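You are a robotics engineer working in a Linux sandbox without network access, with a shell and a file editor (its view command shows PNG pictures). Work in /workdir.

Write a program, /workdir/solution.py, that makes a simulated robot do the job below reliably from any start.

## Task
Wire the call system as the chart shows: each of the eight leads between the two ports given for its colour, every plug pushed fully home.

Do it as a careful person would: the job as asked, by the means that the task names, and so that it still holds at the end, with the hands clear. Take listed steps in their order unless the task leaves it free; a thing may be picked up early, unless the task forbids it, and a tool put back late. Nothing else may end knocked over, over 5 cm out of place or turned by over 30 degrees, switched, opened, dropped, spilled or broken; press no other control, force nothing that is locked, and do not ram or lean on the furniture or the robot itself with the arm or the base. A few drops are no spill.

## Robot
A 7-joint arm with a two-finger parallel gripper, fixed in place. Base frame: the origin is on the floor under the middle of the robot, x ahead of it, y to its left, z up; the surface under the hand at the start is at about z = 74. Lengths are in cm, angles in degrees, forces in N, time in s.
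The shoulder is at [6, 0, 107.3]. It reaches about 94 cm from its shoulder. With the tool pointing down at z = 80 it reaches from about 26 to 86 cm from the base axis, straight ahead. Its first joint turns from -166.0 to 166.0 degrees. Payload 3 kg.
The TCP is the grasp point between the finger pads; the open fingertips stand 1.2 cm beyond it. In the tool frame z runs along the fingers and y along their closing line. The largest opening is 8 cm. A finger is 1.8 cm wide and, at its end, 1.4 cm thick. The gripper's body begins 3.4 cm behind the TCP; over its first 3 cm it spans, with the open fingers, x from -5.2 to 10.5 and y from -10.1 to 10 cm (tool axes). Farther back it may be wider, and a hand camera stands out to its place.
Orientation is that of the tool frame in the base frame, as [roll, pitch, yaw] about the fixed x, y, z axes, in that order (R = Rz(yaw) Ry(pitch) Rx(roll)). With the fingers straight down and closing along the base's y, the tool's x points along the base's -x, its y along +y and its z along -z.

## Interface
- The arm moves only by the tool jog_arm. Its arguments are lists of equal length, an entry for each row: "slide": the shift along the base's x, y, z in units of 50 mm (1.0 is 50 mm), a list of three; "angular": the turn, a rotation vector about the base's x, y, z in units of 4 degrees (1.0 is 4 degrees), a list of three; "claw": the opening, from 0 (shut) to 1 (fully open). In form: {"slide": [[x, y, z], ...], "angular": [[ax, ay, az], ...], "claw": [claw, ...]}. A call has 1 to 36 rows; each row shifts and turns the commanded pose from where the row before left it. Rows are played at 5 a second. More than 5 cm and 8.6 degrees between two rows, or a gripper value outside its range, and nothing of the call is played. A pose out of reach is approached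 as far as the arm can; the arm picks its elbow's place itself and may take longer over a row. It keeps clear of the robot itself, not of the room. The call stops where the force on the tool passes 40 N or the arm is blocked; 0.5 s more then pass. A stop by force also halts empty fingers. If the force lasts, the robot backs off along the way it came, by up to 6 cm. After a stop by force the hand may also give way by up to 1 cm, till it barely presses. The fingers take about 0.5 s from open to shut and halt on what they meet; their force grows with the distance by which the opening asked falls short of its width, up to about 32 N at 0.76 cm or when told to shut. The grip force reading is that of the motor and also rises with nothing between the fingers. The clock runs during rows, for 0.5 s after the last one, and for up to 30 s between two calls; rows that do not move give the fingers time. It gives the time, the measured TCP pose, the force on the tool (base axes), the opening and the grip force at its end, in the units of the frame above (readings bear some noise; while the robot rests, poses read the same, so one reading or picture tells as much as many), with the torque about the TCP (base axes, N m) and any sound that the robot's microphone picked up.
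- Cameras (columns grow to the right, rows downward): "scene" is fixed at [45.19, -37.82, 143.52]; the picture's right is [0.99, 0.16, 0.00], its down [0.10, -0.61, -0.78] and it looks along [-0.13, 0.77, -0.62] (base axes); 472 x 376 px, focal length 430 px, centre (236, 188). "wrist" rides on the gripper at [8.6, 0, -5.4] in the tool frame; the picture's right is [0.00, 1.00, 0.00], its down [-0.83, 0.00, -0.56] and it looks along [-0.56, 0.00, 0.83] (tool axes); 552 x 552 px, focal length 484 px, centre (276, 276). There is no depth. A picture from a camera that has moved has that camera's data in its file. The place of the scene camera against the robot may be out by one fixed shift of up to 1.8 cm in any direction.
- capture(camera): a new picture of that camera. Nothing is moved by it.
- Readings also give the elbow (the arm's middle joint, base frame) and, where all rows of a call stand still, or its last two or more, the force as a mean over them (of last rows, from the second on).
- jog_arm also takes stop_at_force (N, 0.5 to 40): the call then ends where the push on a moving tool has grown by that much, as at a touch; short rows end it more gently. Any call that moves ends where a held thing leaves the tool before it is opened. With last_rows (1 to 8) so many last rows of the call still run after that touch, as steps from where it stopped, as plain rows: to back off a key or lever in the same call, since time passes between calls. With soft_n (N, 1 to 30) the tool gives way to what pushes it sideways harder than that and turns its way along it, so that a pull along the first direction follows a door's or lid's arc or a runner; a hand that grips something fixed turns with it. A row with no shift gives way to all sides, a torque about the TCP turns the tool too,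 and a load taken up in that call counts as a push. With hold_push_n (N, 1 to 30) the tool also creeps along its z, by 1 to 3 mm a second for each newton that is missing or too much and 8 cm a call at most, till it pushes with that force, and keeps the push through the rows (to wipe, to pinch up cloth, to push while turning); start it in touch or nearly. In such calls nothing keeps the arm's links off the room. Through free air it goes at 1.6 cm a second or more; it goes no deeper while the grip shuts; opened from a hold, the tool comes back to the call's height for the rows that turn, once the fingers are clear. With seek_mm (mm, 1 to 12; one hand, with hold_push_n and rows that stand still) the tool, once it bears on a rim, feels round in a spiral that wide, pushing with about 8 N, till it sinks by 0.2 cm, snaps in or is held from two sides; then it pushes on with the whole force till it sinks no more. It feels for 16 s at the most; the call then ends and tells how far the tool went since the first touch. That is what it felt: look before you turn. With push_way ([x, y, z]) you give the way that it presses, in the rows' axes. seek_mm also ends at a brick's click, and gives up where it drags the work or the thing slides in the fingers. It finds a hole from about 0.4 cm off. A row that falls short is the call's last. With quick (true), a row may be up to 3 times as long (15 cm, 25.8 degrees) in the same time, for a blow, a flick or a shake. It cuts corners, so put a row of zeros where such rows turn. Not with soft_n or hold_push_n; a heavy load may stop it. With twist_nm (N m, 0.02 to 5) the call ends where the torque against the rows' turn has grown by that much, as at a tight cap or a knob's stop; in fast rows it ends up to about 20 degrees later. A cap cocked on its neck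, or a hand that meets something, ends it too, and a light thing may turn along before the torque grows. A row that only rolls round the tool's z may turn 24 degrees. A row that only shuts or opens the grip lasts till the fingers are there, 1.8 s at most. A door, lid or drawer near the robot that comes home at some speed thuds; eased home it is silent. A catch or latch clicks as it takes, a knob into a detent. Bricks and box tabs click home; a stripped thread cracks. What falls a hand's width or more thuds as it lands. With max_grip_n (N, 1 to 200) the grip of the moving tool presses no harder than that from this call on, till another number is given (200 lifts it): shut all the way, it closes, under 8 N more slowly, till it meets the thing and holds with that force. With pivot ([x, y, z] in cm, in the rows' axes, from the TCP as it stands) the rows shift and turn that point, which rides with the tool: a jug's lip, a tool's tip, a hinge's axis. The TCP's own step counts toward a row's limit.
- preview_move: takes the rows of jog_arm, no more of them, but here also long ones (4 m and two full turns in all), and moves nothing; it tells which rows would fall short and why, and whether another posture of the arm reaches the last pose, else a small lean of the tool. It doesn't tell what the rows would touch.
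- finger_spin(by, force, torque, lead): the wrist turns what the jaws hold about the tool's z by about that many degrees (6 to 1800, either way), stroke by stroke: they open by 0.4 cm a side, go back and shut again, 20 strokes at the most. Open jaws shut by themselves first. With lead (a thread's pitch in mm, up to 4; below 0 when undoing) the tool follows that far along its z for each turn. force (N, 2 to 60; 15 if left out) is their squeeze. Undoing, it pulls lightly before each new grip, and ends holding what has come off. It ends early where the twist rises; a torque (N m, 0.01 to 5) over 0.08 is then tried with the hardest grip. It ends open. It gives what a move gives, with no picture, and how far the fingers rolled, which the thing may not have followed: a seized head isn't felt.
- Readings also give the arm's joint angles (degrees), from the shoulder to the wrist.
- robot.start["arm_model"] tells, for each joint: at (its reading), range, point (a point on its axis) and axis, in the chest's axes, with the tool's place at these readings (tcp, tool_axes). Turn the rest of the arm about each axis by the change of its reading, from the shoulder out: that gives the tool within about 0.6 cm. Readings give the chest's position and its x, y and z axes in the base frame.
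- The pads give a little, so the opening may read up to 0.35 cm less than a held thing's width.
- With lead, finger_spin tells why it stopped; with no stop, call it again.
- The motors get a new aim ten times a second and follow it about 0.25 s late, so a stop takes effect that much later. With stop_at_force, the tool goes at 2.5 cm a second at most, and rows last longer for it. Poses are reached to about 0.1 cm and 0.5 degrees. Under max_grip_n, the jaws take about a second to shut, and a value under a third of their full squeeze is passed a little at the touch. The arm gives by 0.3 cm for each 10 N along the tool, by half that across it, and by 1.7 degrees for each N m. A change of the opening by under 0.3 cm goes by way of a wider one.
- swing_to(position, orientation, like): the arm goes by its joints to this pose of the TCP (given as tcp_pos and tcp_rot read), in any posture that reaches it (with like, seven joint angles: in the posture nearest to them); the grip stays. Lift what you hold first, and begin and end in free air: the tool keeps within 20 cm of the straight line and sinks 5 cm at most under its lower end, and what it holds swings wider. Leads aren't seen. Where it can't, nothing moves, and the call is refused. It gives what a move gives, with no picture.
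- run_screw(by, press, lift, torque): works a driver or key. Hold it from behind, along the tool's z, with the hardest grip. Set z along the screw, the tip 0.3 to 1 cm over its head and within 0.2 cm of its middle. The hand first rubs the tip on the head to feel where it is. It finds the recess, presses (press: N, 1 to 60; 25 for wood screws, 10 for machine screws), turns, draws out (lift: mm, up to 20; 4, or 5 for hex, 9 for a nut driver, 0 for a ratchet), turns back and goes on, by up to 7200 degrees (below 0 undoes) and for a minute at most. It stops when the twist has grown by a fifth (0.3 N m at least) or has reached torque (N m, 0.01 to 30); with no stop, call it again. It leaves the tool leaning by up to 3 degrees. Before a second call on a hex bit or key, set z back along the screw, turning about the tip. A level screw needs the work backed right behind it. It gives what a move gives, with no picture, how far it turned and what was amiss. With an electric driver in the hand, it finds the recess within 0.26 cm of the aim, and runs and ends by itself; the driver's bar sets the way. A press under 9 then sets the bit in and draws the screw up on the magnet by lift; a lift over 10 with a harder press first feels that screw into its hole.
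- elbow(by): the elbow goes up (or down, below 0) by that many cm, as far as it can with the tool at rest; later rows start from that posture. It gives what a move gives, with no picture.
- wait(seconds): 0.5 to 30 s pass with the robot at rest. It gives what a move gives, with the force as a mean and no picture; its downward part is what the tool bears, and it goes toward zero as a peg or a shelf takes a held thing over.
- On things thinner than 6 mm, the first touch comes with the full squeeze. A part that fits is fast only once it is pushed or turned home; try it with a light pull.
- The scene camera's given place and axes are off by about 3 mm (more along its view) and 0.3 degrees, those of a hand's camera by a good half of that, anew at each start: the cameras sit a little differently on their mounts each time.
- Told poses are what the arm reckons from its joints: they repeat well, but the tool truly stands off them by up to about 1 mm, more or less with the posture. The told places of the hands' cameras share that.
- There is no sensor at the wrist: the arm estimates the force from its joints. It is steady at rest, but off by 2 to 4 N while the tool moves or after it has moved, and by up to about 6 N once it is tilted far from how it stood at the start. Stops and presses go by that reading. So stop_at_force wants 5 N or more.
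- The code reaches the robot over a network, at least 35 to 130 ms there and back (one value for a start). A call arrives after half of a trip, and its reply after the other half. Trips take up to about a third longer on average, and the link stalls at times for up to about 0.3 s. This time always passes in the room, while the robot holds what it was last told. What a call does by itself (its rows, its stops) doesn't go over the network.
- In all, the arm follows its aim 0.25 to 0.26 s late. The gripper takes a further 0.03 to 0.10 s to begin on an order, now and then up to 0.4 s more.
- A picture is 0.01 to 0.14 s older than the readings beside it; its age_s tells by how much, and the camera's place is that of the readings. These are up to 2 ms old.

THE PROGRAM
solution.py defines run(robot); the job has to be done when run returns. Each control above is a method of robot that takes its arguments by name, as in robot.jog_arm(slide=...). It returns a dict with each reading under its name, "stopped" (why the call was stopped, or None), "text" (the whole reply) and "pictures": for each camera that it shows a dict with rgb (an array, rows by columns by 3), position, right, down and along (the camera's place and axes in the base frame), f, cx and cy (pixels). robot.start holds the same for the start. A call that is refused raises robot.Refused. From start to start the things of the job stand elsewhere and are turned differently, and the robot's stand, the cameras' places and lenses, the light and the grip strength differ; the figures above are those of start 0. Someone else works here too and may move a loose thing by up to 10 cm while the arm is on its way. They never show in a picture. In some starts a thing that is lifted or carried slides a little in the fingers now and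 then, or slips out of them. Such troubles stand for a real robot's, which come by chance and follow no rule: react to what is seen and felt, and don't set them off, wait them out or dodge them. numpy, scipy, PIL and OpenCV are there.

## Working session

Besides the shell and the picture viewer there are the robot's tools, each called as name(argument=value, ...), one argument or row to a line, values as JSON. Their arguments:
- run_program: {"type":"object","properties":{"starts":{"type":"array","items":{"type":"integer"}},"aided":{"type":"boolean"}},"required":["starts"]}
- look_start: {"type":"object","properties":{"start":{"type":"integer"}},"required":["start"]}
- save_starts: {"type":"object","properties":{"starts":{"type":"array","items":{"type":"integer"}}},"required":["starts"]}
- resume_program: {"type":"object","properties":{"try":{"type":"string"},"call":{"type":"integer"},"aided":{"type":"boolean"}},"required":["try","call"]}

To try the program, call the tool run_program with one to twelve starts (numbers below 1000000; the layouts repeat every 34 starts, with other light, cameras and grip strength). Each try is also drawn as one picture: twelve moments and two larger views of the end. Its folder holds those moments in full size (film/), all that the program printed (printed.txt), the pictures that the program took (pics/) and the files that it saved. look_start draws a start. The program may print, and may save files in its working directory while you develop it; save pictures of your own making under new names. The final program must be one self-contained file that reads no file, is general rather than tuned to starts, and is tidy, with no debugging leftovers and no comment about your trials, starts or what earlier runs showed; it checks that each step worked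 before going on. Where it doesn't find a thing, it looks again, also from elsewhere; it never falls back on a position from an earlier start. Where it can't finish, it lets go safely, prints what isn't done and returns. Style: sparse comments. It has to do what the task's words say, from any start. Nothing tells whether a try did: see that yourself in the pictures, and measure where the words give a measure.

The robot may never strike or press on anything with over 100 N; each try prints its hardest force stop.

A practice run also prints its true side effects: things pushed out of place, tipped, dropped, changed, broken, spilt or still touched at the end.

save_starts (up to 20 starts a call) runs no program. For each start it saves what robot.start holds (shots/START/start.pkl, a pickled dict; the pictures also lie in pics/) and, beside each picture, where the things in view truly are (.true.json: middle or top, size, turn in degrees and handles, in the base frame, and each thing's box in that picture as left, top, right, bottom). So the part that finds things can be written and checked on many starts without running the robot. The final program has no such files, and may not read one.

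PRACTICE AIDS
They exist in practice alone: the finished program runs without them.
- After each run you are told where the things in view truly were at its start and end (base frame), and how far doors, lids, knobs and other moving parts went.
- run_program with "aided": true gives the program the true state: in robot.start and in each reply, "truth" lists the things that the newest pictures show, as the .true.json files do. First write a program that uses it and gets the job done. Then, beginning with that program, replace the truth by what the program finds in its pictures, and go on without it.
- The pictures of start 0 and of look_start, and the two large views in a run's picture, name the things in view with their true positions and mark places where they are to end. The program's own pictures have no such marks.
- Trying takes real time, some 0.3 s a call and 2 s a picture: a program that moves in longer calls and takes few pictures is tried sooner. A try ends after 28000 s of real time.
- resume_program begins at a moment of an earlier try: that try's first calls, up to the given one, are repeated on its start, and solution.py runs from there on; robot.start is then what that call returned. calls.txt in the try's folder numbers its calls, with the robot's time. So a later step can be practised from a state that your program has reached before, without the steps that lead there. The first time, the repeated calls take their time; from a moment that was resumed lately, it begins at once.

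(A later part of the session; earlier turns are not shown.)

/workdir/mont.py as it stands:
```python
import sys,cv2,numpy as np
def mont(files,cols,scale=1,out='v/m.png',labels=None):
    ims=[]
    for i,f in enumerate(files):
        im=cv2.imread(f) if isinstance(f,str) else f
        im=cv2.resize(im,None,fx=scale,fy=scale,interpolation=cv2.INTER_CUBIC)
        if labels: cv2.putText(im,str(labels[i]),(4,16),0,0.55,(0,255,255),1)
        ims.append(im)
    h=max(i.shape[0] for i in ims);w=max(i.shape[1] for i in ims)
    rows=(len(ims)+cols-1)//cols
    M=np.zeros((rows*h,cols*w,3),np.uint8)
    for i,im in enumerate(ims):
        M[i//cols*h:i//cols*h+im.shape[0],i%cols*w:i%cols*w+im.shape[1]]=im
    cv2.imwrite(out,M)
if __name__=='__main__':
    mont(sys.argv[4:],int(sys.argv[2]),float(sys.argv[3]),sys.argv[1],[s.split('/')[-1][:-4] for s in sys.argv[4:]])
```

View /workdir/v/a.png

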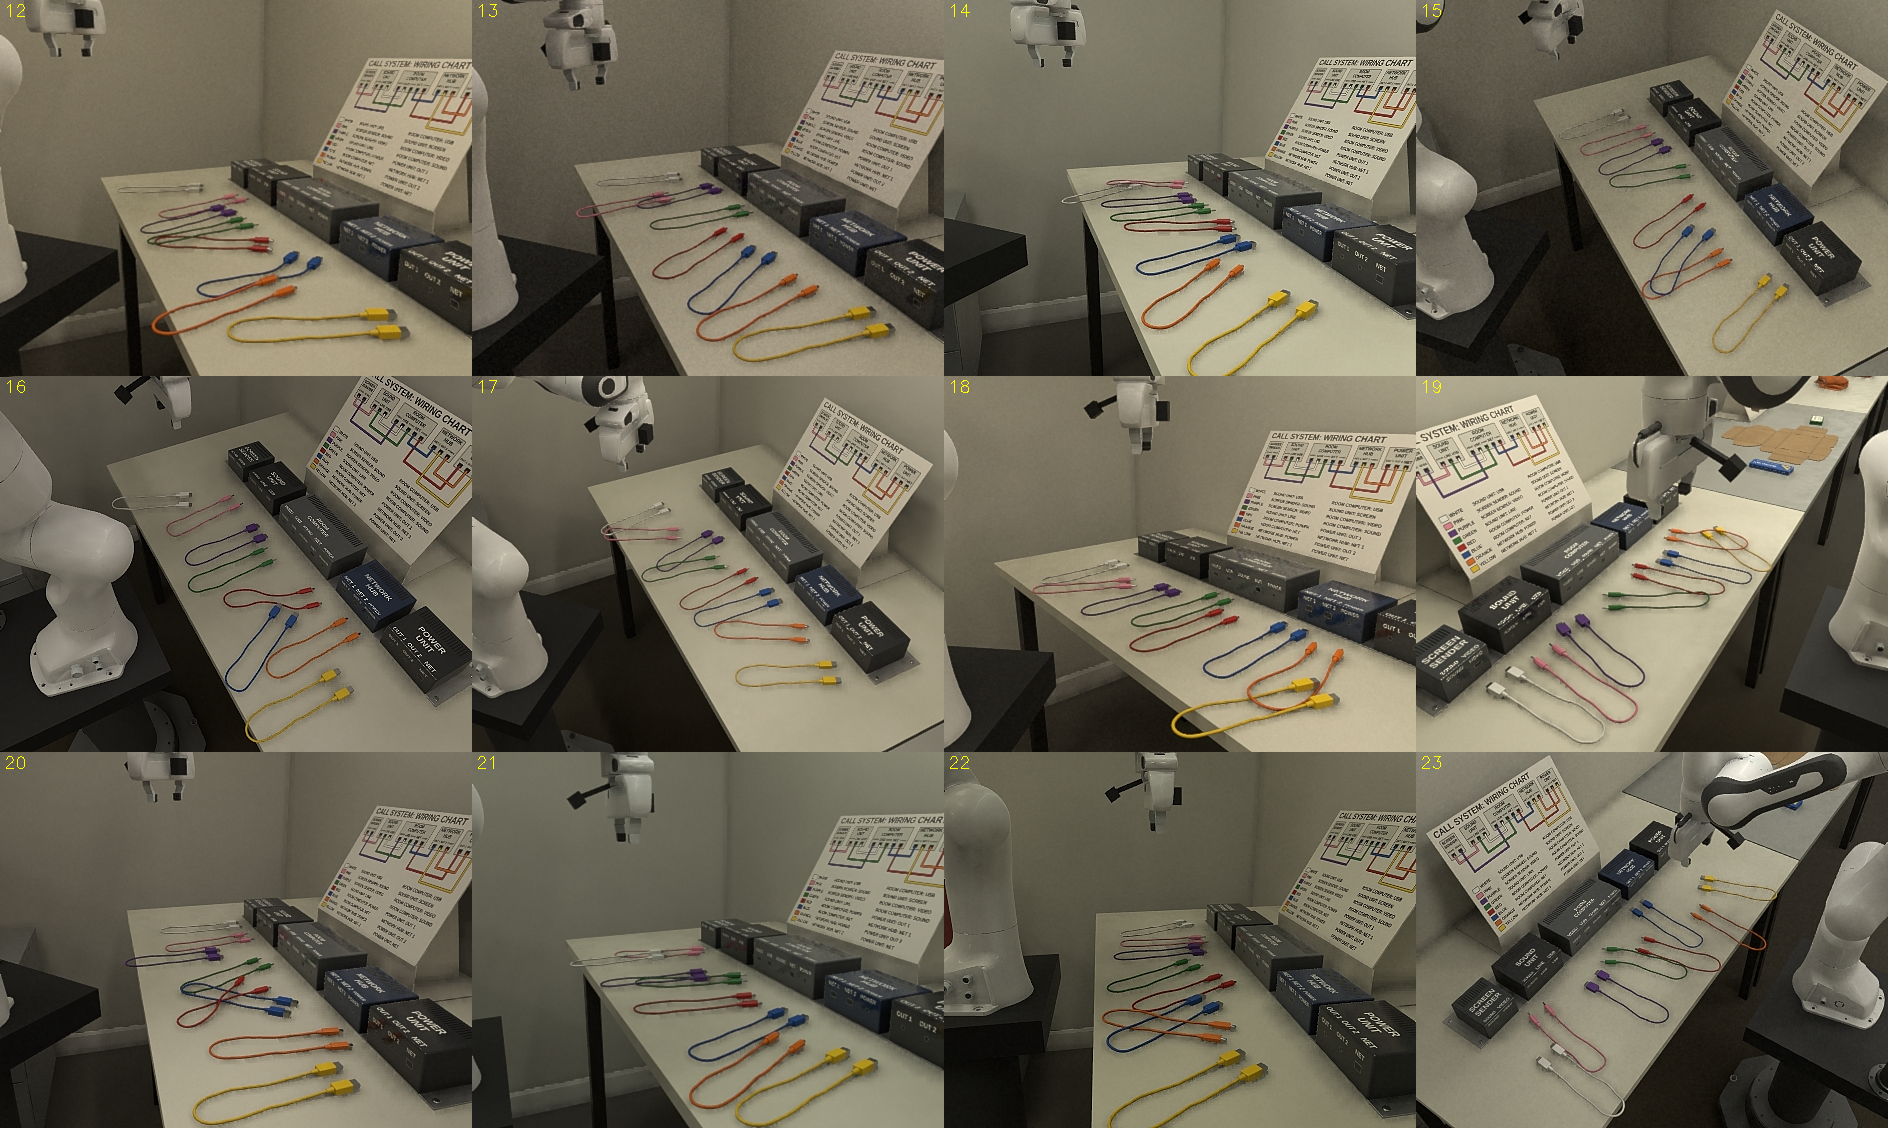

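View /workdir/v/b.png

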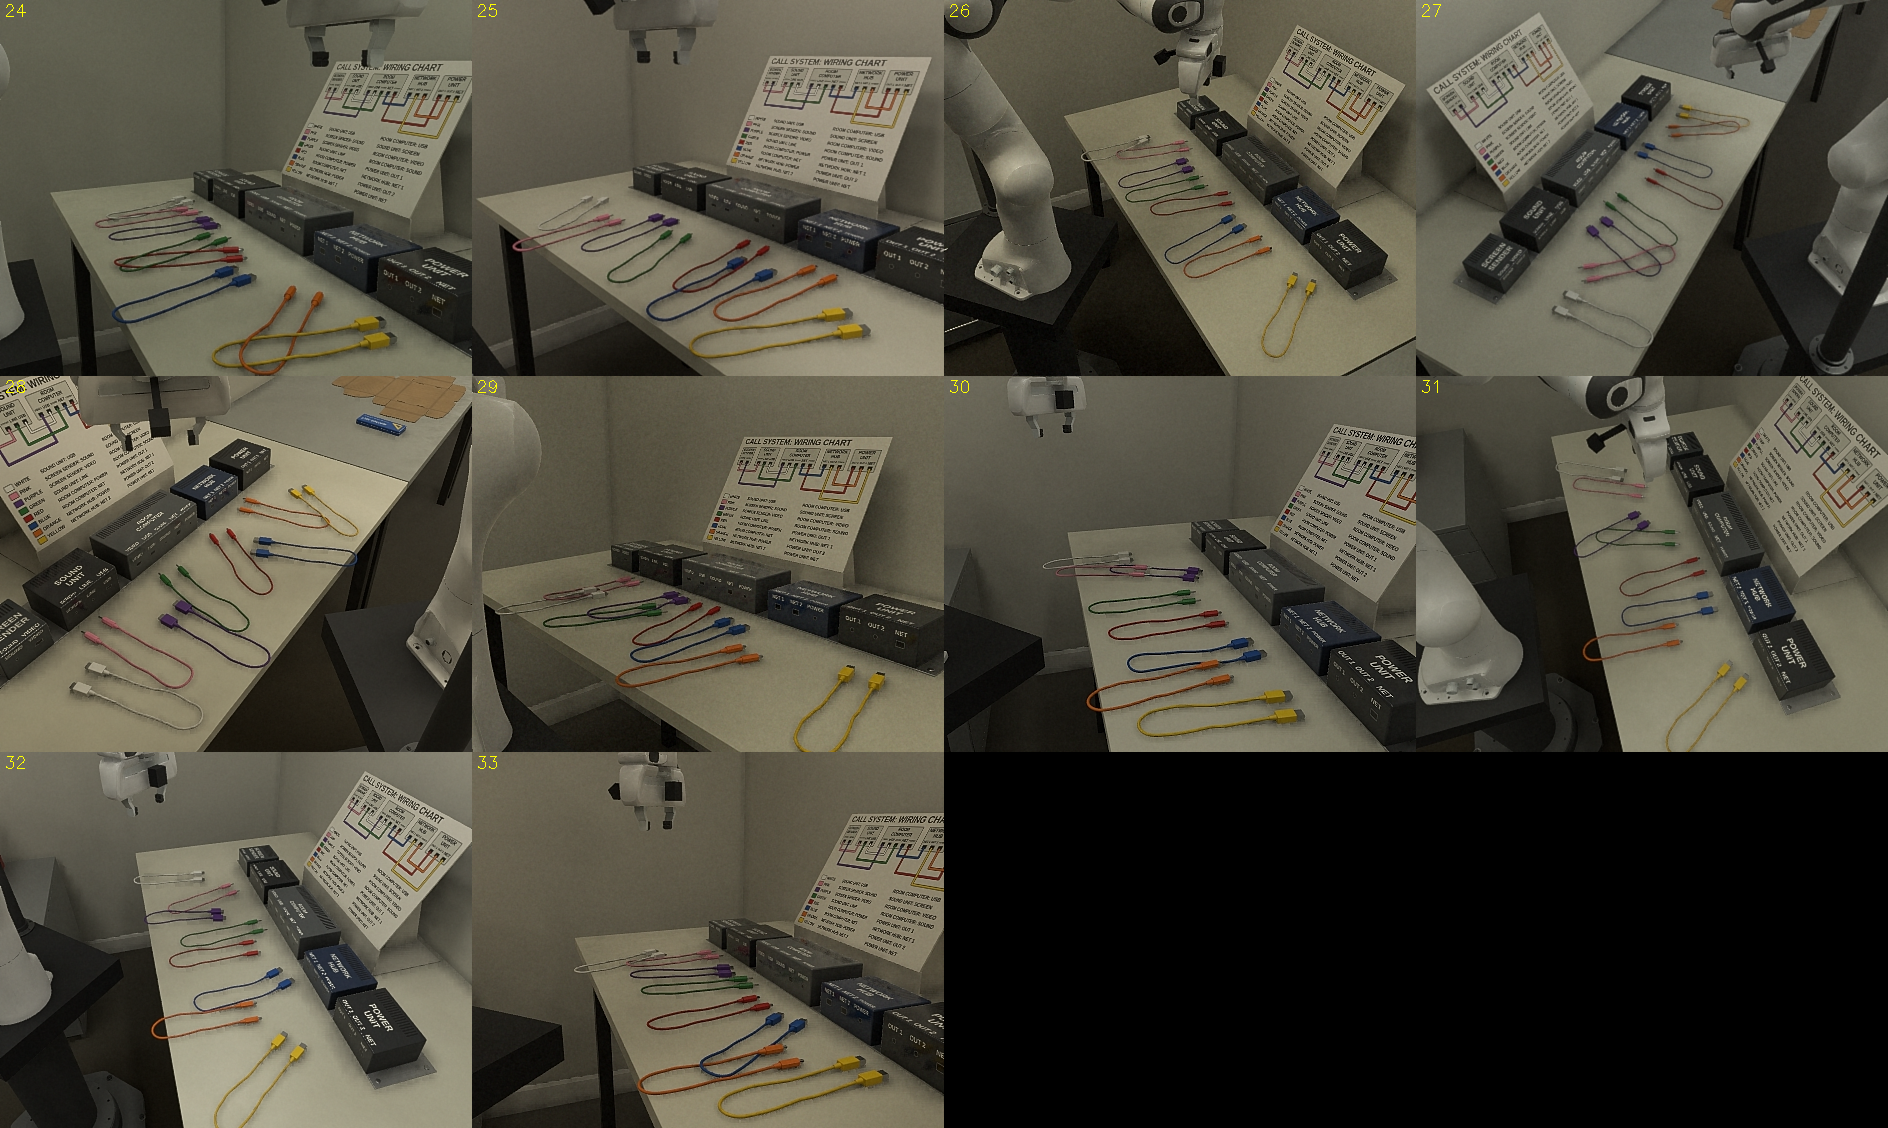

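```bash
cd /workdir; cat > lib0.py <<'E'
import numpy as np, pickle, time
from scipy.spatial.transform import Rotation as Rot
def rpy(r): return Rot.from_euler('xyz', r, degrees=True).as_matrix()
def toolR(yaw, tilt=0):
    return Rot.from_euler('z', yaw, degrees=True).as_matrix() @ Rot.from_euler('y', -tilt, degrees=True).as_matrix() @ np.diag([-1., 1, -1])
class Arm:
    def __init__(s, robot):
        s.r = robot; s.last = robot.start; s.claw = min(1,s.last['finger_gap']/8); s.log=[]
        s.p = np.array(s.last['tcp_pos']); s.R = rpy(s.last['tcp_rot'])
    def go(s, p=None, R=None, claw=None, step=3.0, rest=0, **kw):
        p0 = np.array(s.last['tcp_pos']); R0 = rpy(s.last['tcp_rot'])
        p = p0 if p is None else np.array(p, float); R = R0 if R is None else R
        if claw is not None: s.claw = claw
        w = Rot.from_matrix(R @ R0.T).as_rotvec(degrees=True)
        n = int(max(1, np.ceil(np.linalg.norm(p-p0)/step), np.ceil(np.linalg.norm(w)/7)))
        s.last = s.r.jog_arm(slide=[list((p-p0)/n/5)]*n+[[0,0,0]]*rest, angular=[list(w/n/4)]*n+[[0,0,0]]*rest, claw=[s.claw]*(n+rest), **kw)
        print('want', np.round(p,2), '->', s.last['text'].replace('\n',' | '), list(s.last.get('pictures',{})))
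        return s.last
    def cap(s, cam='wrist'):
        r = s.r.capture(camera=cam); s.log.append(r); return r
    def save(s): pickle.dump(s.log, open('log.pkl','wb'))
E
cat lib0.py > solution.py; cat >> solution.py <<'E'
def run(robot):
    a = Arm(robot)
    print(robot.start.get('truth'))
    for y in (30, 15, 0, -15,-30):
        a.go([48, y, 92], toolR(0), rest=1)
        r=a.cap(); print(r['text']); print([ (t['name'],t['centre']) for t in r.get('truth',[])])
    a.go([55, -5, 110], toolR(0,45), rest=1); a.cap()
    a.go([48, 10, 90], toolR(0,20), rest=1); a.cap()
    a.cap('scene')
    a.save()
E
```

```text
(no output)
```

run_program(
  starts=[1],
  aided=true,
)

```text
start 1: the program ran to its end; ended at 16 s after 15 calls; force stops 0; side effects: none; picture: runs/004_start1/film.png
truly, at the start (base frame, cm): white lead middle [42.4, 50.7, 74.3]; white plug middle [54.0, 47.4, 74.6], turned -116.0 degrees; white plug middle [52.0, 43.5, 74.6], turned -116.0 degrees; pink lead middle [37.5, 28.3, 74.5]; pink plug middle [46.1, 36.8, 74.6], turned -48.0 degrees; pink plug middle [48.4, 33.9, 74.6], turned -56.0 degrees; purple lead middle [34.7, 31.8, 74.4]; purple plug middle [46.1, 27.8, 74.6], turned -116.0 degrees; purple plug middle [44.1, 24.8, 74.7], turned -117.0 degrees; green lead middle [42.1, 20.6, 74.4]; green plug middle [54.1, 18.3, 74.6], turned -107.0 degrees; green plug middle [52.6, 14.3, 74.6], turned -112.0 degrees; red lead middle [37.2, 8.4, 74.3]; red plug middle [49.1, 10.0, 74.6], turned -93.0 degrees; red plug middle [48.8, 5.6, 74.6], turned -93.0 degrees; blue lead middle [35.8, 0.4, 74.3]
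truly, at the end (base frame, cm): white lead middle [42.4, 50.7, 74.3]; white plug middle [54.0, 47.4, 74.6], turned -116.0 degrees; white plug middle [52.0, 43.5, 74.6], turned -116.0 degrees; pink lead middle [37.5, 28.3, 74.5]; pink plug middle [46.1, 36.8, 74.6], turned -48.0 degrees; pink plug middle [48.4, 33.9, 74.6], turned -56.0 degrees; purple lead middle [34.7, 31.8, 74.4]; purple plug middle [46.1, 27.8, 74.6], turned -116.0 degrees; purple plug middle [44.1, 24.8, 74.7], turned -117.0 degrees; green lead middle [42.1, 20.6, 74.4]; green plug middle [54.1, 18.3, 74.6], turned -107.0 degrees; green plug middle [52.6, 14.3, 74.6], turned -112.0 degrees; red lead middle [37.2, 8.4, 74.3]; red plug middle [49.1, 10.0, 74.6], turned -93.0 degrees; red plug middle [48.8, 5.6, 74.6], turned -93.0 degrees; blue lead middle [35.8, 0.4, 74.3]
 plug', [54.0, 47.4, 74.6]), ('white plug', [52.0, 43.5, 74.6]), ('pink lead', [37.5, 28.3, 74.5]), ('pink plug', [46.1, 36.8, 74.6]), ('pink plug', [48.4, 33.9, 74.6]), ('purple lead', [34.7, 31.8, 74.4]), ('purple plug', [46.1, 27.8, 74.6]), ('purple plug', [44.1, 24.8, 74.7]), ('green lead', [42.1, 20.6, 74.4]), ('green plug', [54.1, 18.3, 74.6]), ('green plug', [52.6, 14.3, 74.6]), ('red lead', [37.2, 8.4, 74.3]), ('red plug', [49.1, 10.0, 74.6]), ('red plug', [48.8, 5.6, 74.6]), ('blue lead', [35.8, 0.4, 74.3])]
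want [ 48. -30.  92.] -> time: 9.7 | tcp_pos: [48.05, -30.04, 91.93] | tcp_rot: [180.0, 0.0, 180.0] | contact_force: [0.1, 1.5, -0.9] | ft_torque: [-0.3, 0.22, 0.02] | finger_gap: 8.0 | gripper_force: 0.2 | joint angles: [-6.5, 8.9, -28.8, 133.5, 6.9, 38.9, -40.4] | elbow: [17.51, -5.3, 137.38] | joints allow a turn about the tool's z of: [190.0, -170.0] | chest position: [-0.0, 0.01, 107.31] | chest axes: [[1.0, -0.0001, 0.0], [0.0001, 1.0, 0.0], [0.0, 0.0, 1.0]] []
taken
[('white lead', [42.4, 50.7, 74.3]), ('white plug', [54.0, 47.4, 74.6]), ('white plug', [52.0, 43.5, 74.6]), ('pink lead', [37.5, 28.3, 74.5]), ('pink plug', [46.1, 36.8, 74.6]), ('pink plug', [48.4, 33.9, 74.6]), ('purple lead', [34.7, 31.8, 74.4]), ('purple plug', [46.1, 27.8, 74.6]), ('purple plug', [44.1, 24.8, 74.7]), ('green lead', [42.1, 20.6, 74.4]), ('green plug', [54.1, 18.3, 74.6]), ('green plug', [52.6, 14.3, 74.6]), ('red lead', [37.2, 8.4, 74.3]), ('red plug', [49.1, 10.0, 74.6]), ('red plug', [48.8, 5.6, 74.6]), ('blue lead', [35.8, 0.4, 74.3])]
want [ 55.  -5. 110.] -> time: 12.8 | tcp_pos: [54.99, -4.87, 110.01] | tcp_rot: [-179.7, 45.0, 180.0] | contact_force: [1.2, -0.4, -0.7] | ft_torque: [-0.13, 0.1, -0.09] | finger_gap: 8.0 | gripper_force: 0.1 | joint angles: [3.8, -23.2, -8.3, 157.4, 9.3, 0.7, -14.3] | elbow: [1.13, -1.52, 139.6] | joints allow a turn about the tool's z of: [180.0, -260.0] | chest position: [-0.0, 0.01, 107.31] | chest axes: [[1.0, 0.0, 0.0], [0.0, 1.0, 0.0], [0.0, 0.0, 1.0]] []
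want [48. 10. 90.] -> time: 15.4 | tcp_pos: [47.88, 10.0, 90.02] | tcp_rot: [179.6, 20.1, -179.9] | contact_force: [-0.6, 0.3, -0.1] | ft_torque: [-0.01, 0.06, 0.09] | finger_gap: 8.0 | gripper_force: 0.1 | joint angles: [-32.2, -5.3, 44.9, 162.1, -12.5, 2.0, 25.5] | elbow: [11.6, 3.41, 139.3] | joints allow a turn about the tool's z of: [160.0, -250.0] | chest position: [-0.0, 0.01, 107.31] | chest axes: [[1.0, 0.0, 0.0], [0.0, 1.0, 0.0], [0.0, 0.0, 1.0]] []
```

```bash
cd /workdir; ls runs/004_start1 runs/004_start1/pics; cat runs/004_start1/calls.txt | cut -c1-200 | head -20; python3 mont.py v/a.png 3 1 runs/004_start1/pics/*wrist.png
```

```text
runs/004_start1:
calls.txt
film
film.png
log.pkl
pics
printed.txt
solution.py

runs/004_start1/pics:
000_scene.json
000_scene.png
000_wrist.json
000_wrist.png
002_wrist.json
002_wrist.png
004_wrist.json
004_wrist.png
007_wrist.json
007_wrist.png
009_wrist.json
009_wrist.png
011_wrist.json
011_wrist.png
014_wrist.json
014_wrist.png
016_wrist.json
016_wrist.png
017_scene.json
017_scene.png
1 2.2 s jog_arm
2 2.2 s capture
3 4.0 s jog_arm
4 4.1 s capture
5 5.8 s jog_arm
6 5.9 s capture
7 7.9 s jog_arm
8 7.9 s capture
9 9.7 s jog_arm
10 9.8 s capture
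11 12.8 s jog_arm
12 12.8 s capture
13 15.4 s jog_arm
14 15.4 s capture
15 15.5 s capture
```

View /workdir/v/a.png

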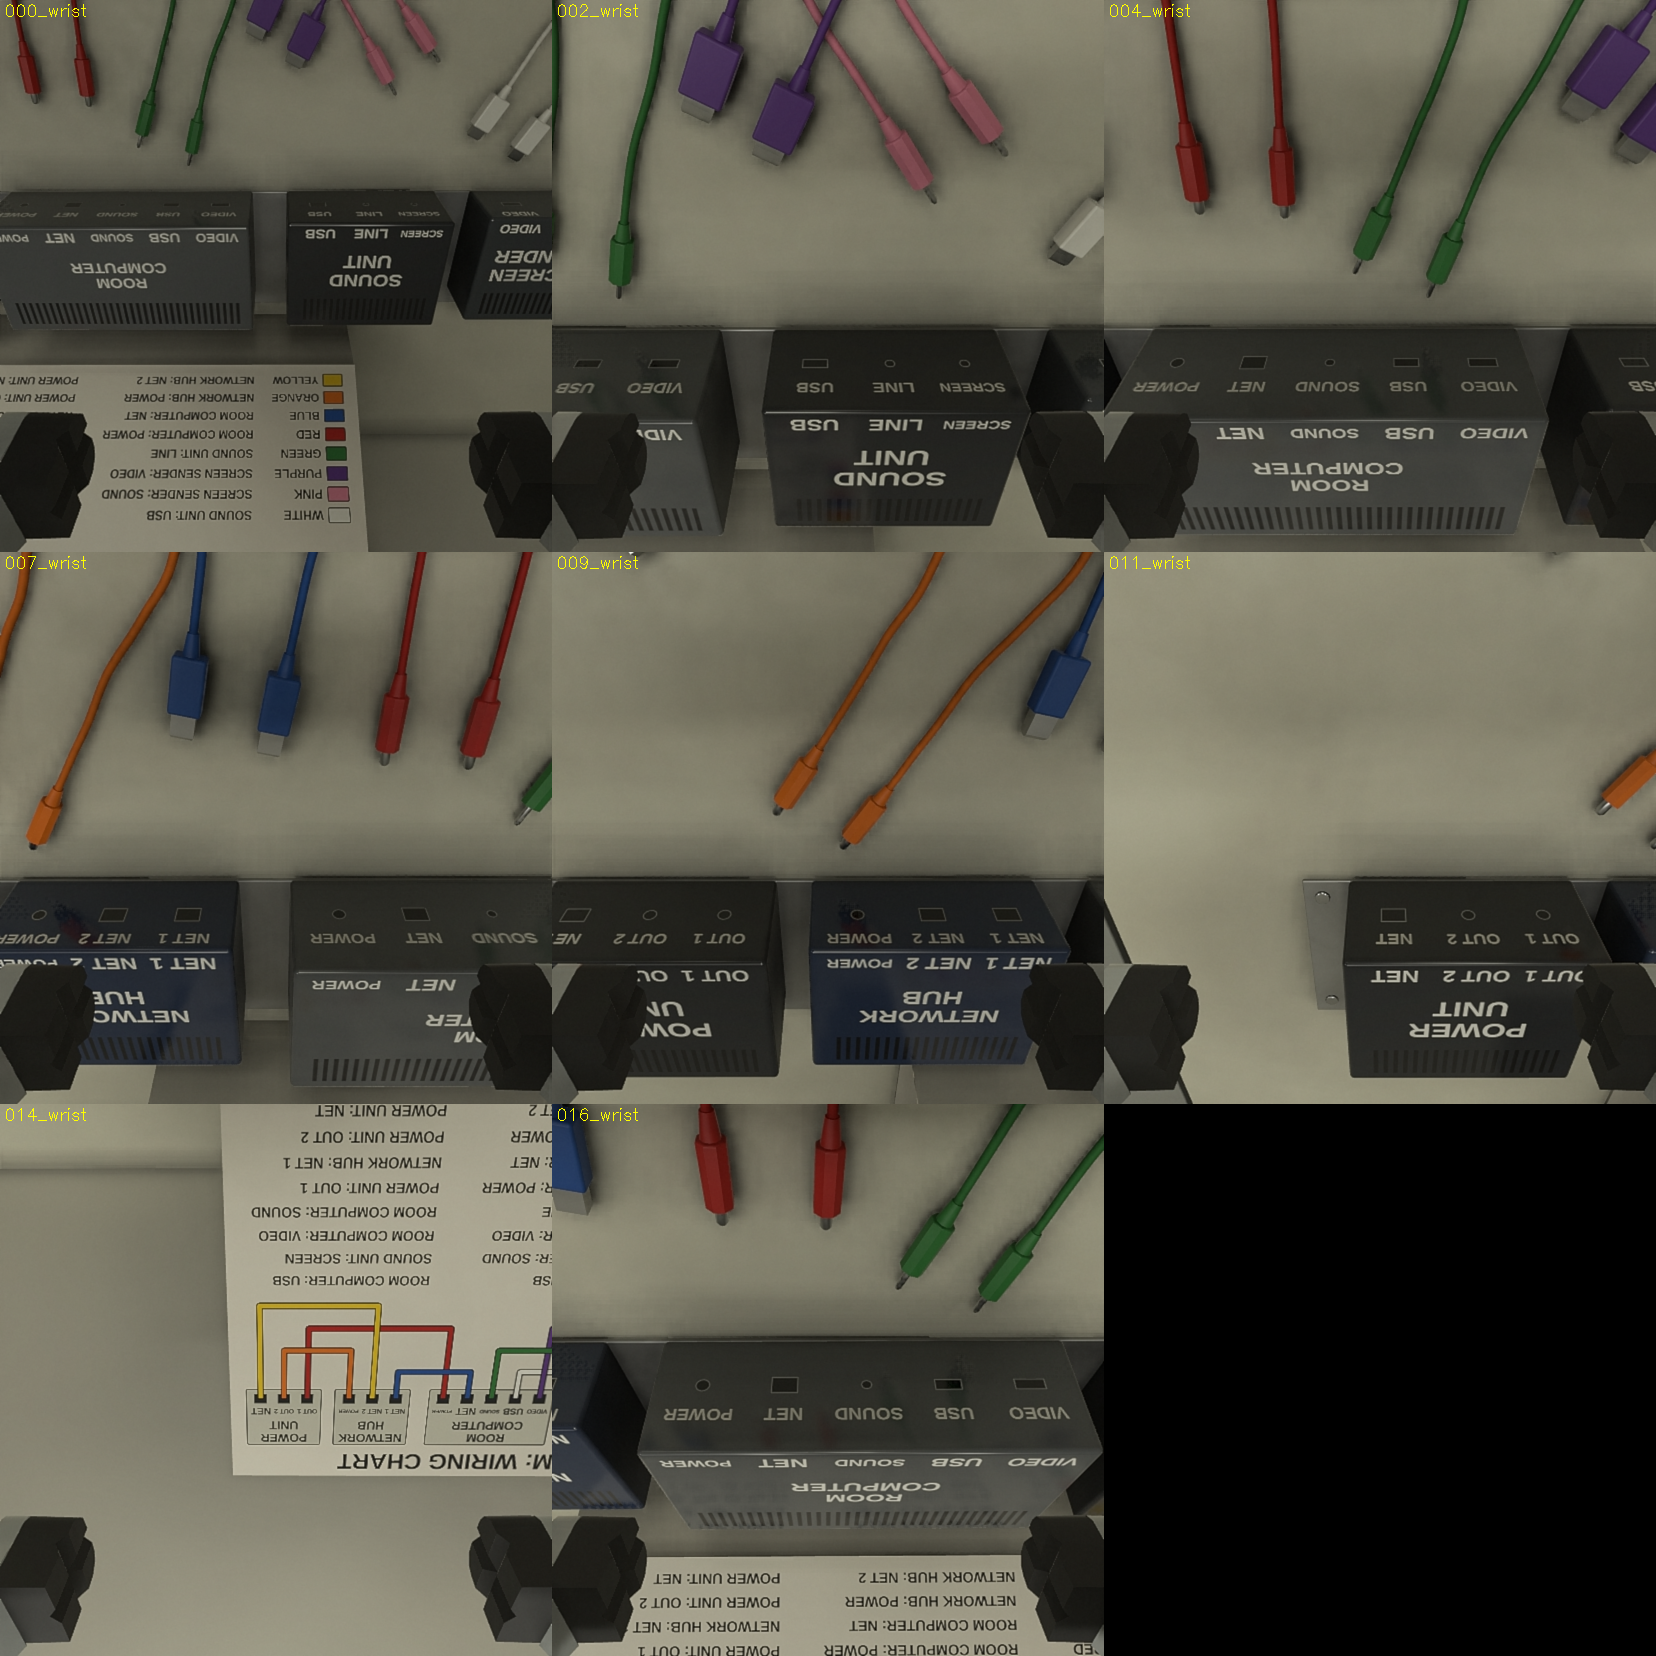

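```bash
cd /workdir; cat > geo.py <<'E'
import numpy as np, cv2, json, pickle
def load(path):
    d=json.load(open(path[:-4]+'.json')); d={k:(np.array(v) if isinstance(v,list) else v) for k,v in d.items()}
    d['rgb']=cv2.imread(path)[...,::-1].copy(); return d
def proj(p,X):
    d=np.asarray(X,float)-p['position']; z=d@p['along']
    return np.stack([p['cx']+p['f']*(d@p['right'])/z, p['cy']+p['f']*(d@p['down'])/z],-1)
def ray(p,uv):
    uv=np.asarray(uv,float)
    return p['along']+((uv[...,:1]-p['cx'])*p['right']+(uv[...,1:]-p['cy'])*p['down'])/p['f']
def tri(obs):
    A=0;b=0
    for p,uv in obs:
        r=ray(p,uv); r/=np.linalg.norm(r); M=np.eye(3)-np.outer(r,r); A=A+M; b=b+M@p['position']
    return np.linalg.solve(A,b)
def rect(p,o,ex,ey,w,h,res):
    a,b=np.meshgrid(np.arange(int(w/res))*res,np.arange(int(h/res))*res)
    X=np.array(o)+a[...,None]*np.array(ex)+b[...,None]*np.array(ey)
    uv=(proj(p,X)-0.5).astype(np.float32)
    return cv2.remap(p['rgb'],uv[...,0],uv[...,1],cv2.INTER_CUBIC)
E
python3 - <<'E'
from geo import *
P={k:load(f'runs/004_start1/pics/{k:03d}_wrist.png') for k in (0,2,4,7,9,11,16)}
print('PC video',tri([(P[2],(663-552,363)),(P[4],(1509-1104,363))]))
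print('PC video',tri([(P[2],(663-552,363)),(P[16],(1029-552,1384-1104))]))
print('PC power',tri([(P[7],(338,914-552)),(P[4],(1177-1104,362)),(P[16],(703-552,1385-1104))]))
print('out1',tri([(P[9],(724-552,915-552)),(P[11],(1543-1104,915-552))]))
print('top sound',tri([(P[2],(763-552,413)),(P[0],(286,224))]))
print('top back sound',tri([(P[2],(776-552,525)),(P[0],(287,323))]))
print('top PC',tri([(P[7],(291,971-552)),(P[16],(638-552,1452-1104))]))
print('top hub',tri([(P[7],(240,951-552)),(P[9],(1069-552,951-552))]))
print('top pow',tri([(P[11],(1343-1104,964-552)),(P[9],(778-552,964-552))]))
for k in (2,11):
  r=ray(P[k],(276,327)); print(P[k]['position']+r*(74.0-P[k]['position'][2])/r[2])
E
```

```text
PC video [56.99391904 21.6943158  79.47150087]
PC video [58.78203385 20.82804676 77.54339002]
PC power [58.92337838  3.64341689 77.43309048]
out1 [ 58.76035768 -20.73120866  77.63968842]
top sound [59.0358785  26.67926767 80.8675116 ]
top back sound [69.35868791 26.82002329 81.05957996]
top PC [59.38725805  0.89521192 81.07803682]
top hub [59.70464445 -1.81972275 79.45872145]
top pow [ 472.85444983  -70.76112373 -267.44993073]
[59.1953084  30.10627466 74.        ]
[ 59.18701748 -29.86443377  74.        ]
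```

```bash
cd /workdir; python3 - <<'E'
from geo import *
from mont import mont
P={k:load(f'runs/004_start1/pics/{k:03d}_wrist.png') for k in (0,2,4,7,9,11,16)}
ims=[]
for k in P:
    im=rect(P[k],(59.15,50,82),(0,-1,0),(0,0,-1),85,9,0.045)[...,::-1].copy()
    im=np.clip(im.astype(float)*1.8,0,255).astype(np.uint8)
    for y in range(50,-35,-5):
        cv2.line(im,(int((50-y)/0.045),0),(int((50-y)/0.045),8),(0,255,255)); cv2.putText(im,str(y),(int((50-y)/0.045),20),0,0.4,(0,255,255))
    ims.append(im)
mont(ims,1,1,'v/a.png')
ims=[]
for k,c in ((2,(46.1,27.8)),(2,(48.4,33.9)),(4,(49,10)),(4,(54,18.3)),(7,(48.5,-0.5)),(7,(48,-5)),(9,(54,-15)),(0,(52,43.5))):
    im=rect(P[k],(c[0]+4,c[1]+4,75.2),(0,-1,0),(-1,0,0),8,8,0.02)[...,::-1].copy()
    for i in range(9): 
        cv2.line(im,(i*50,0),(i*50,8),(0,255,255));cv2.line(im,(0,i*50),(8,i*50),(0,255,255))
    cv2.circle(im,(200,200),2,(0,255,255))
    ims.append(im)
mont(ims,4,1,'v/b.png')
E
```

```text
(no output)
```

View /workdir/v/a.png

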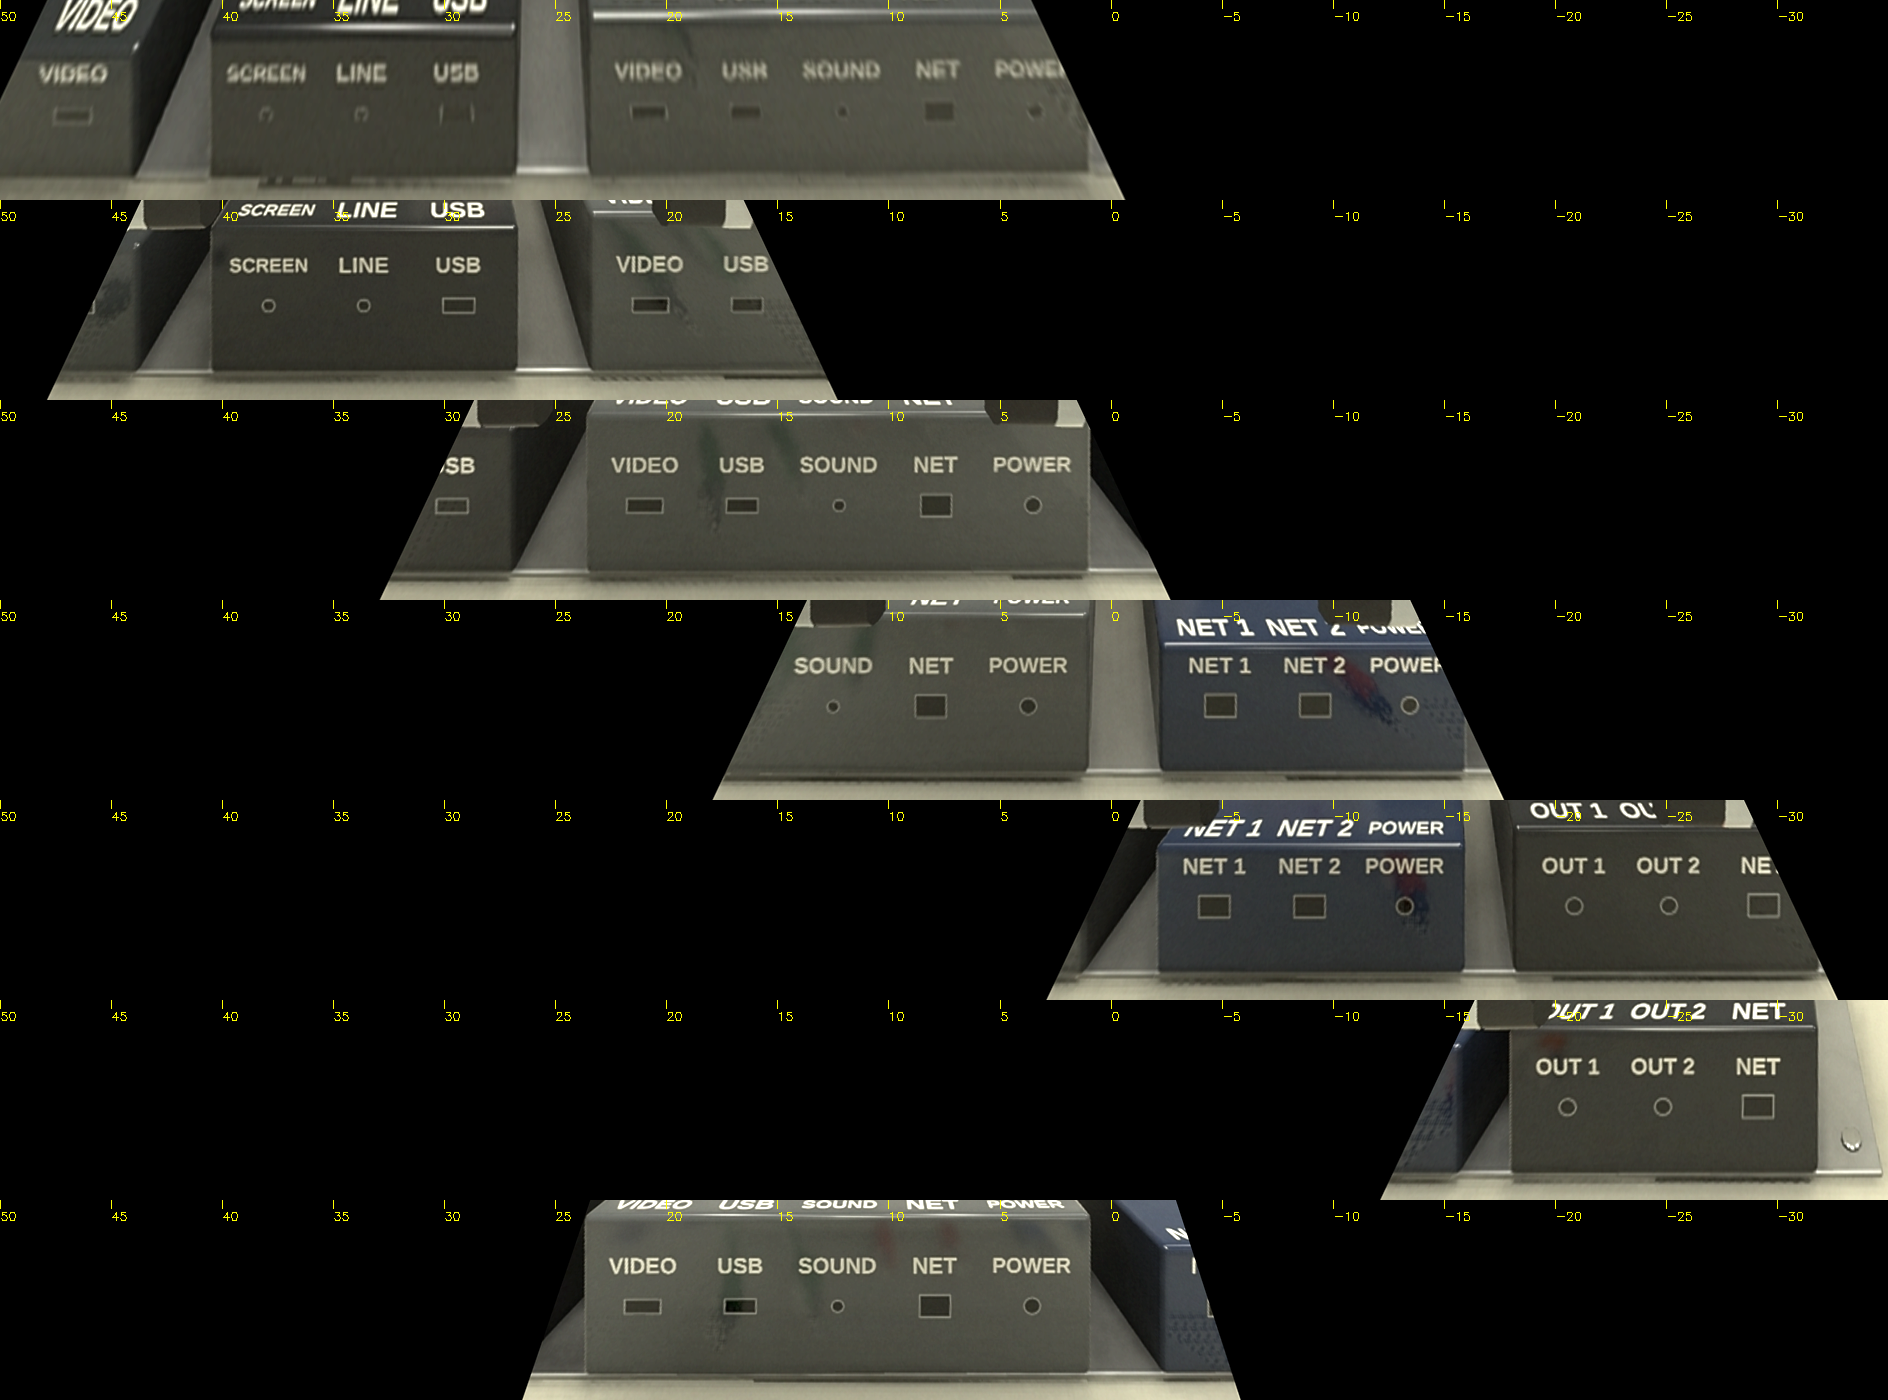

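View /workdir/v/b.png

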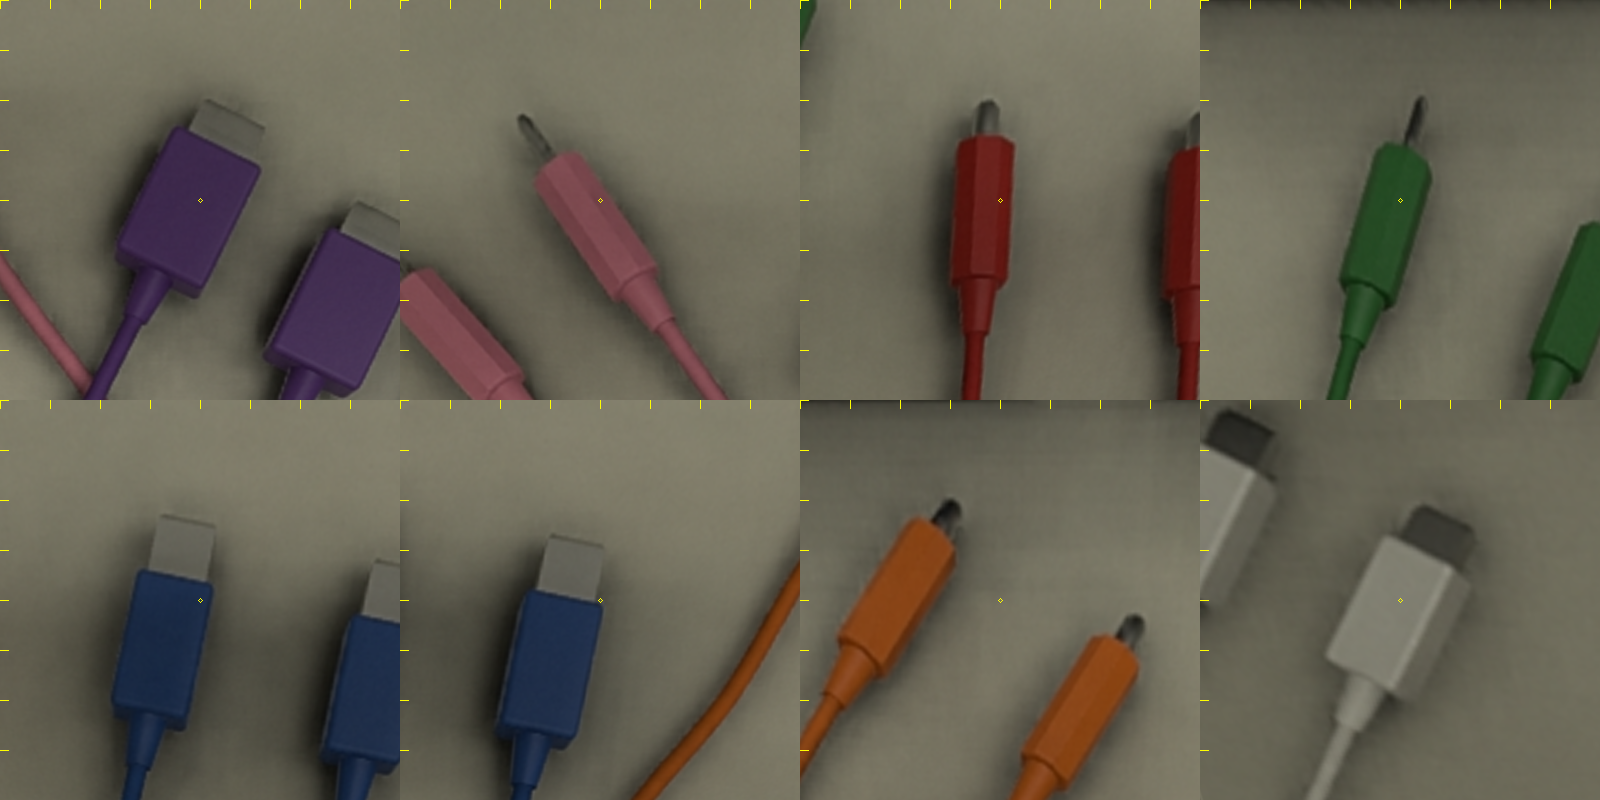

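```bash
cd /workdir; cat lib0.py > solution.py; cat >> solution.py <<'E'
def run(robot):
    a = Arm(robot)
    a.go([44, 7, 90], toolR(-3), claw=0.4, rest=1)
    a.go([48.7, 10.05, 80], toolR(-3), rest=1); a.cap()
    a.go([48.7, 10.05, 76], toolR(-3), rest=1); 
    a.go([48.7, 10.05, 74.8], toolR(-3), step=0.1, stop_at_force=6); a.cap()
    a.go([48.7, 10.05, 75.35], toolR(-3), rest=2)
    a.go(claw=0, rest=3); a.cap()
    a.go([48.7, 10.05, 80], toolR(-3), rest=1); a.cap()
    a.go([54.5, 3.65, 78.0], toolR(0), rest=2); a.cap()
    a.go([55.7, 3.65, 78.0], toolR(0), rest=2); a.cap()
    for x in np.arange(55.9,57.8,0.2):
        r=a.go([x, 3.65, 78.0], toolR(0), rest=2)
        if np.linalg.norm(r['contact_force'])>25: break
    a.cap(); a.cap('scene')
    a.save()
E
sed -i "s/s.last\['text'\].replace('\\\\n',' | '), list(s.last.get('pictures',{})))/' | '.join(l for l in s.last['text'].split('\\\\n') if not l.startswith(('joint','elbow','chest'))))/" lib0.py solution.py; grep print lib0.py
```

```text
        print('want', np.round(p,2), '->', ' | '.join(l for l in s.last['text'].split('\n') if not l.startswith(('joint','elbow','chest'))))
```

run_program(
  starts=[1],
  aided=true,
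)

```text
start 1: the program ran to its end; ended at 27 s after 27 calls; force stops 2, the hardest at 40 N; side effects: red lead a is still touched; picture: runs/005_start1/film.png
truly, at the start (base frame, cm): white lead middle [42.4, 50.7, 74.3]; white plug middle [54.0, 47.4, 74.6], turned -116.0 degrees; white plug middle [52.0, 43.5, 74.6], turned -116.0 degrees; pink lead middle [37.5, 28.3, 74.5]; pink plug middle [46.1, 36.8, 74.6], turned -48.0 degrees; pink plug middle [48.4, 33.9, 74.6], turned -56.0 degrees; purple lead middle [34.7, 31.8, 74.4]; purple plug middle [46.1, 27.8, 74.6], turned -116.0 degrees; purple plug middle [44.1, 24.8, 74.7], turned -117.0 degrees; green lead middle [42.1, 20.6, 74.4]; green plug middle [54.1, 18.3, 74.6], turned -107.0 degrees; green plug middle [52.6, 14.3, 74.6], turned -112.0 degrees; red lead middle [37.2, 8.4, 74.3]; red plug middle [49.1, 10.0, 74.6], turned -93.0 degrees; red plug middle [48.8, 5.6, 74.6], turned -93.0 degrees; blue lead middle [35.8, 0.4, 74.3]
truly, at the end (base frame, cm): white lead middle [42.4, 50.7, 74.3]; white plug middle [54.0, 47.4, 74.6], turned -116.0 degrees; white plug middle [52.0, 43.5, 74.6], turned -116.0 degrees; pink lead middle [37.5, 28.3, 74.5]; pink plug middle [46.1, 36.8, 74.6], turned -48.0 degrees; pink plug middle [48.4, 33.9, 74.6], turned -56.0 degrees; purple lead middle [34.7, 31.8, 74.4]; purple plug middle [46.1, 27.8, 74.6], turned -116.0 degrees; purple plug middle [44.1, 24.8, 74.7], turned -117.0 degrees; green lead middle [42.1, 20.6, 74.4]; green plug middle [54.1, 18.3, 74.6], turned -107.0 degrees; green plug middle [52.6, 14.3, 74.6], turned -112.0 degrees; red lead middle [44.0, 4.5, 74.9]; red plug middle [56.7, 3.7, 77.2], turned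 -90.0 degrees; red plug middle [54.0, 4.2, 74.6], turned -73.0 degrees; blue lead middle [35.8, 0.3, 74.3]
4, 0.05] | finger_gap: 1.09 | gripper_force: 23.7 | stops so far: 1, the hardest at 40 N
want [56.3   3.65 78.  ] -> time: 18.7 | tcp_pos: [56.29, 3.64, 78.05] | tcp_rot: [180.0, -0.4, -179.9] | contact_force: [0.1, 0.2, -1.9] | mean force: [0.02, 0.2, -1.86] | ft_torque: [-0.11, 0.05, 0.03] | finger_gap: 1.09 | gripper_force: 24.1 | stops so far: 1, the hardest at 40 N
want [56.5   3.65 78.  ] -> time: 19.9 | tcp_pos: [56.35, 3.71, 77.93] | tcp_rot: [179.7, -0.2, -179.8] | contact_force: [-5.6, -0.7, -2.1] | mean force: [-5.49, -0.85, -1.98] | ft_torque: [-0.07, 0.04, 0.04] | finger_gap: 1.09 | gripper_force: 24.4 | stops so far: 1, the hardest at 40 N
want [56.7   3.65 78.  ] -> time: 21.0 | tcp_pos: [56.37, 3.71, 77.92] | tcp_rot: [-179.6, -0.2, -180.0] | contact_force: [-14.1, 0.8, 0.6] | mean force: [-13.58, 0.76, 0.45] | ft_torque: [-0.14, 0.0, -0.04] | finger_gap: 1.09 | gripper_force: 24.1 | stops so far: 1, the hardest at 40 N
want [56.9   3.65 78.  ] -> time: 22.2 | tcp_pos: [56.6, 3.69, 77.81] | tcp_rot: [179.8, -0.5, -179.8] | contact_force: [-21.7, 1.2, -1.1] | mean force: [-21.9, 1.03, -0.83] | ft_torque: [-0.13, 0.06, 0.09] | finger_gap: 1.09 | gripper_force: 24.1 | stops so far: 1, the hardest at 40 N
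want [57.1   3.65 78.  ] -> time: 23.3 | tcp_pos: [57.04, 3.71, 77.93] | tcp_rot: [-179.8, -0.3, -180.0] | contact_force: [-23.0, 3.0, -2.3] | mean force: [-23.01, 2.83, -2.62] | ft_torque: [0.06, 0.09, 0.14] | finger_gap: 1.12 | gripper_force: 24.0 | stops so far: 1, the hardest at 40 N
want [57.3   3.65 78.  ] -> time: 24.5 | tcp_pos: [57.28, 3.67, 78.01] | tcp_rot: [179.9, 0.1, -179.8] | contact_force: [-22.1, 3.5, -2.6] | mean force: [-21.99, 3.26, -3.09] | ft_torque: [-0.07, 0.15, 0.14] | finger_gap: 1.12 | gripper_force: 24.2 | stops so far: 1, the hardest at 40 N
want [57.5   3.65 78.  ] -> time: 25.6 | tcp_pos: [57.51, 3.66, 78.03] | tcp_rot: [179.8, 0.1, 180.0] | contact_force: [-21.1, 3.8, -1.5] | mean force: [-21.26, 3.8, -1.63] | ft_torque: [-0.18, 0.18, 0.08] | finger_gap: 1.09 | gripper_force: 23.8 | stops so far: 1, the hardest at 40 N
want [57.7   3.65 78.  ] -> time: 26.6 | tcp_pos: [57.56, 3.66, 78.01] | tcp_rot: [179.9, 0.2, 180.0] | contact_force: [-2.0, 0.4, -1.7] | ft_torque: [-0.19, 0.01, 0.02] | finger_gap: 1.09 | gripper_force: 24.0 | stops so far: 2, the hardest at 40 N | stopped in row 2: the force on the tool passed its limit at 40 N (the readings are from after the stop); the commanded pose is now the measured one
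```

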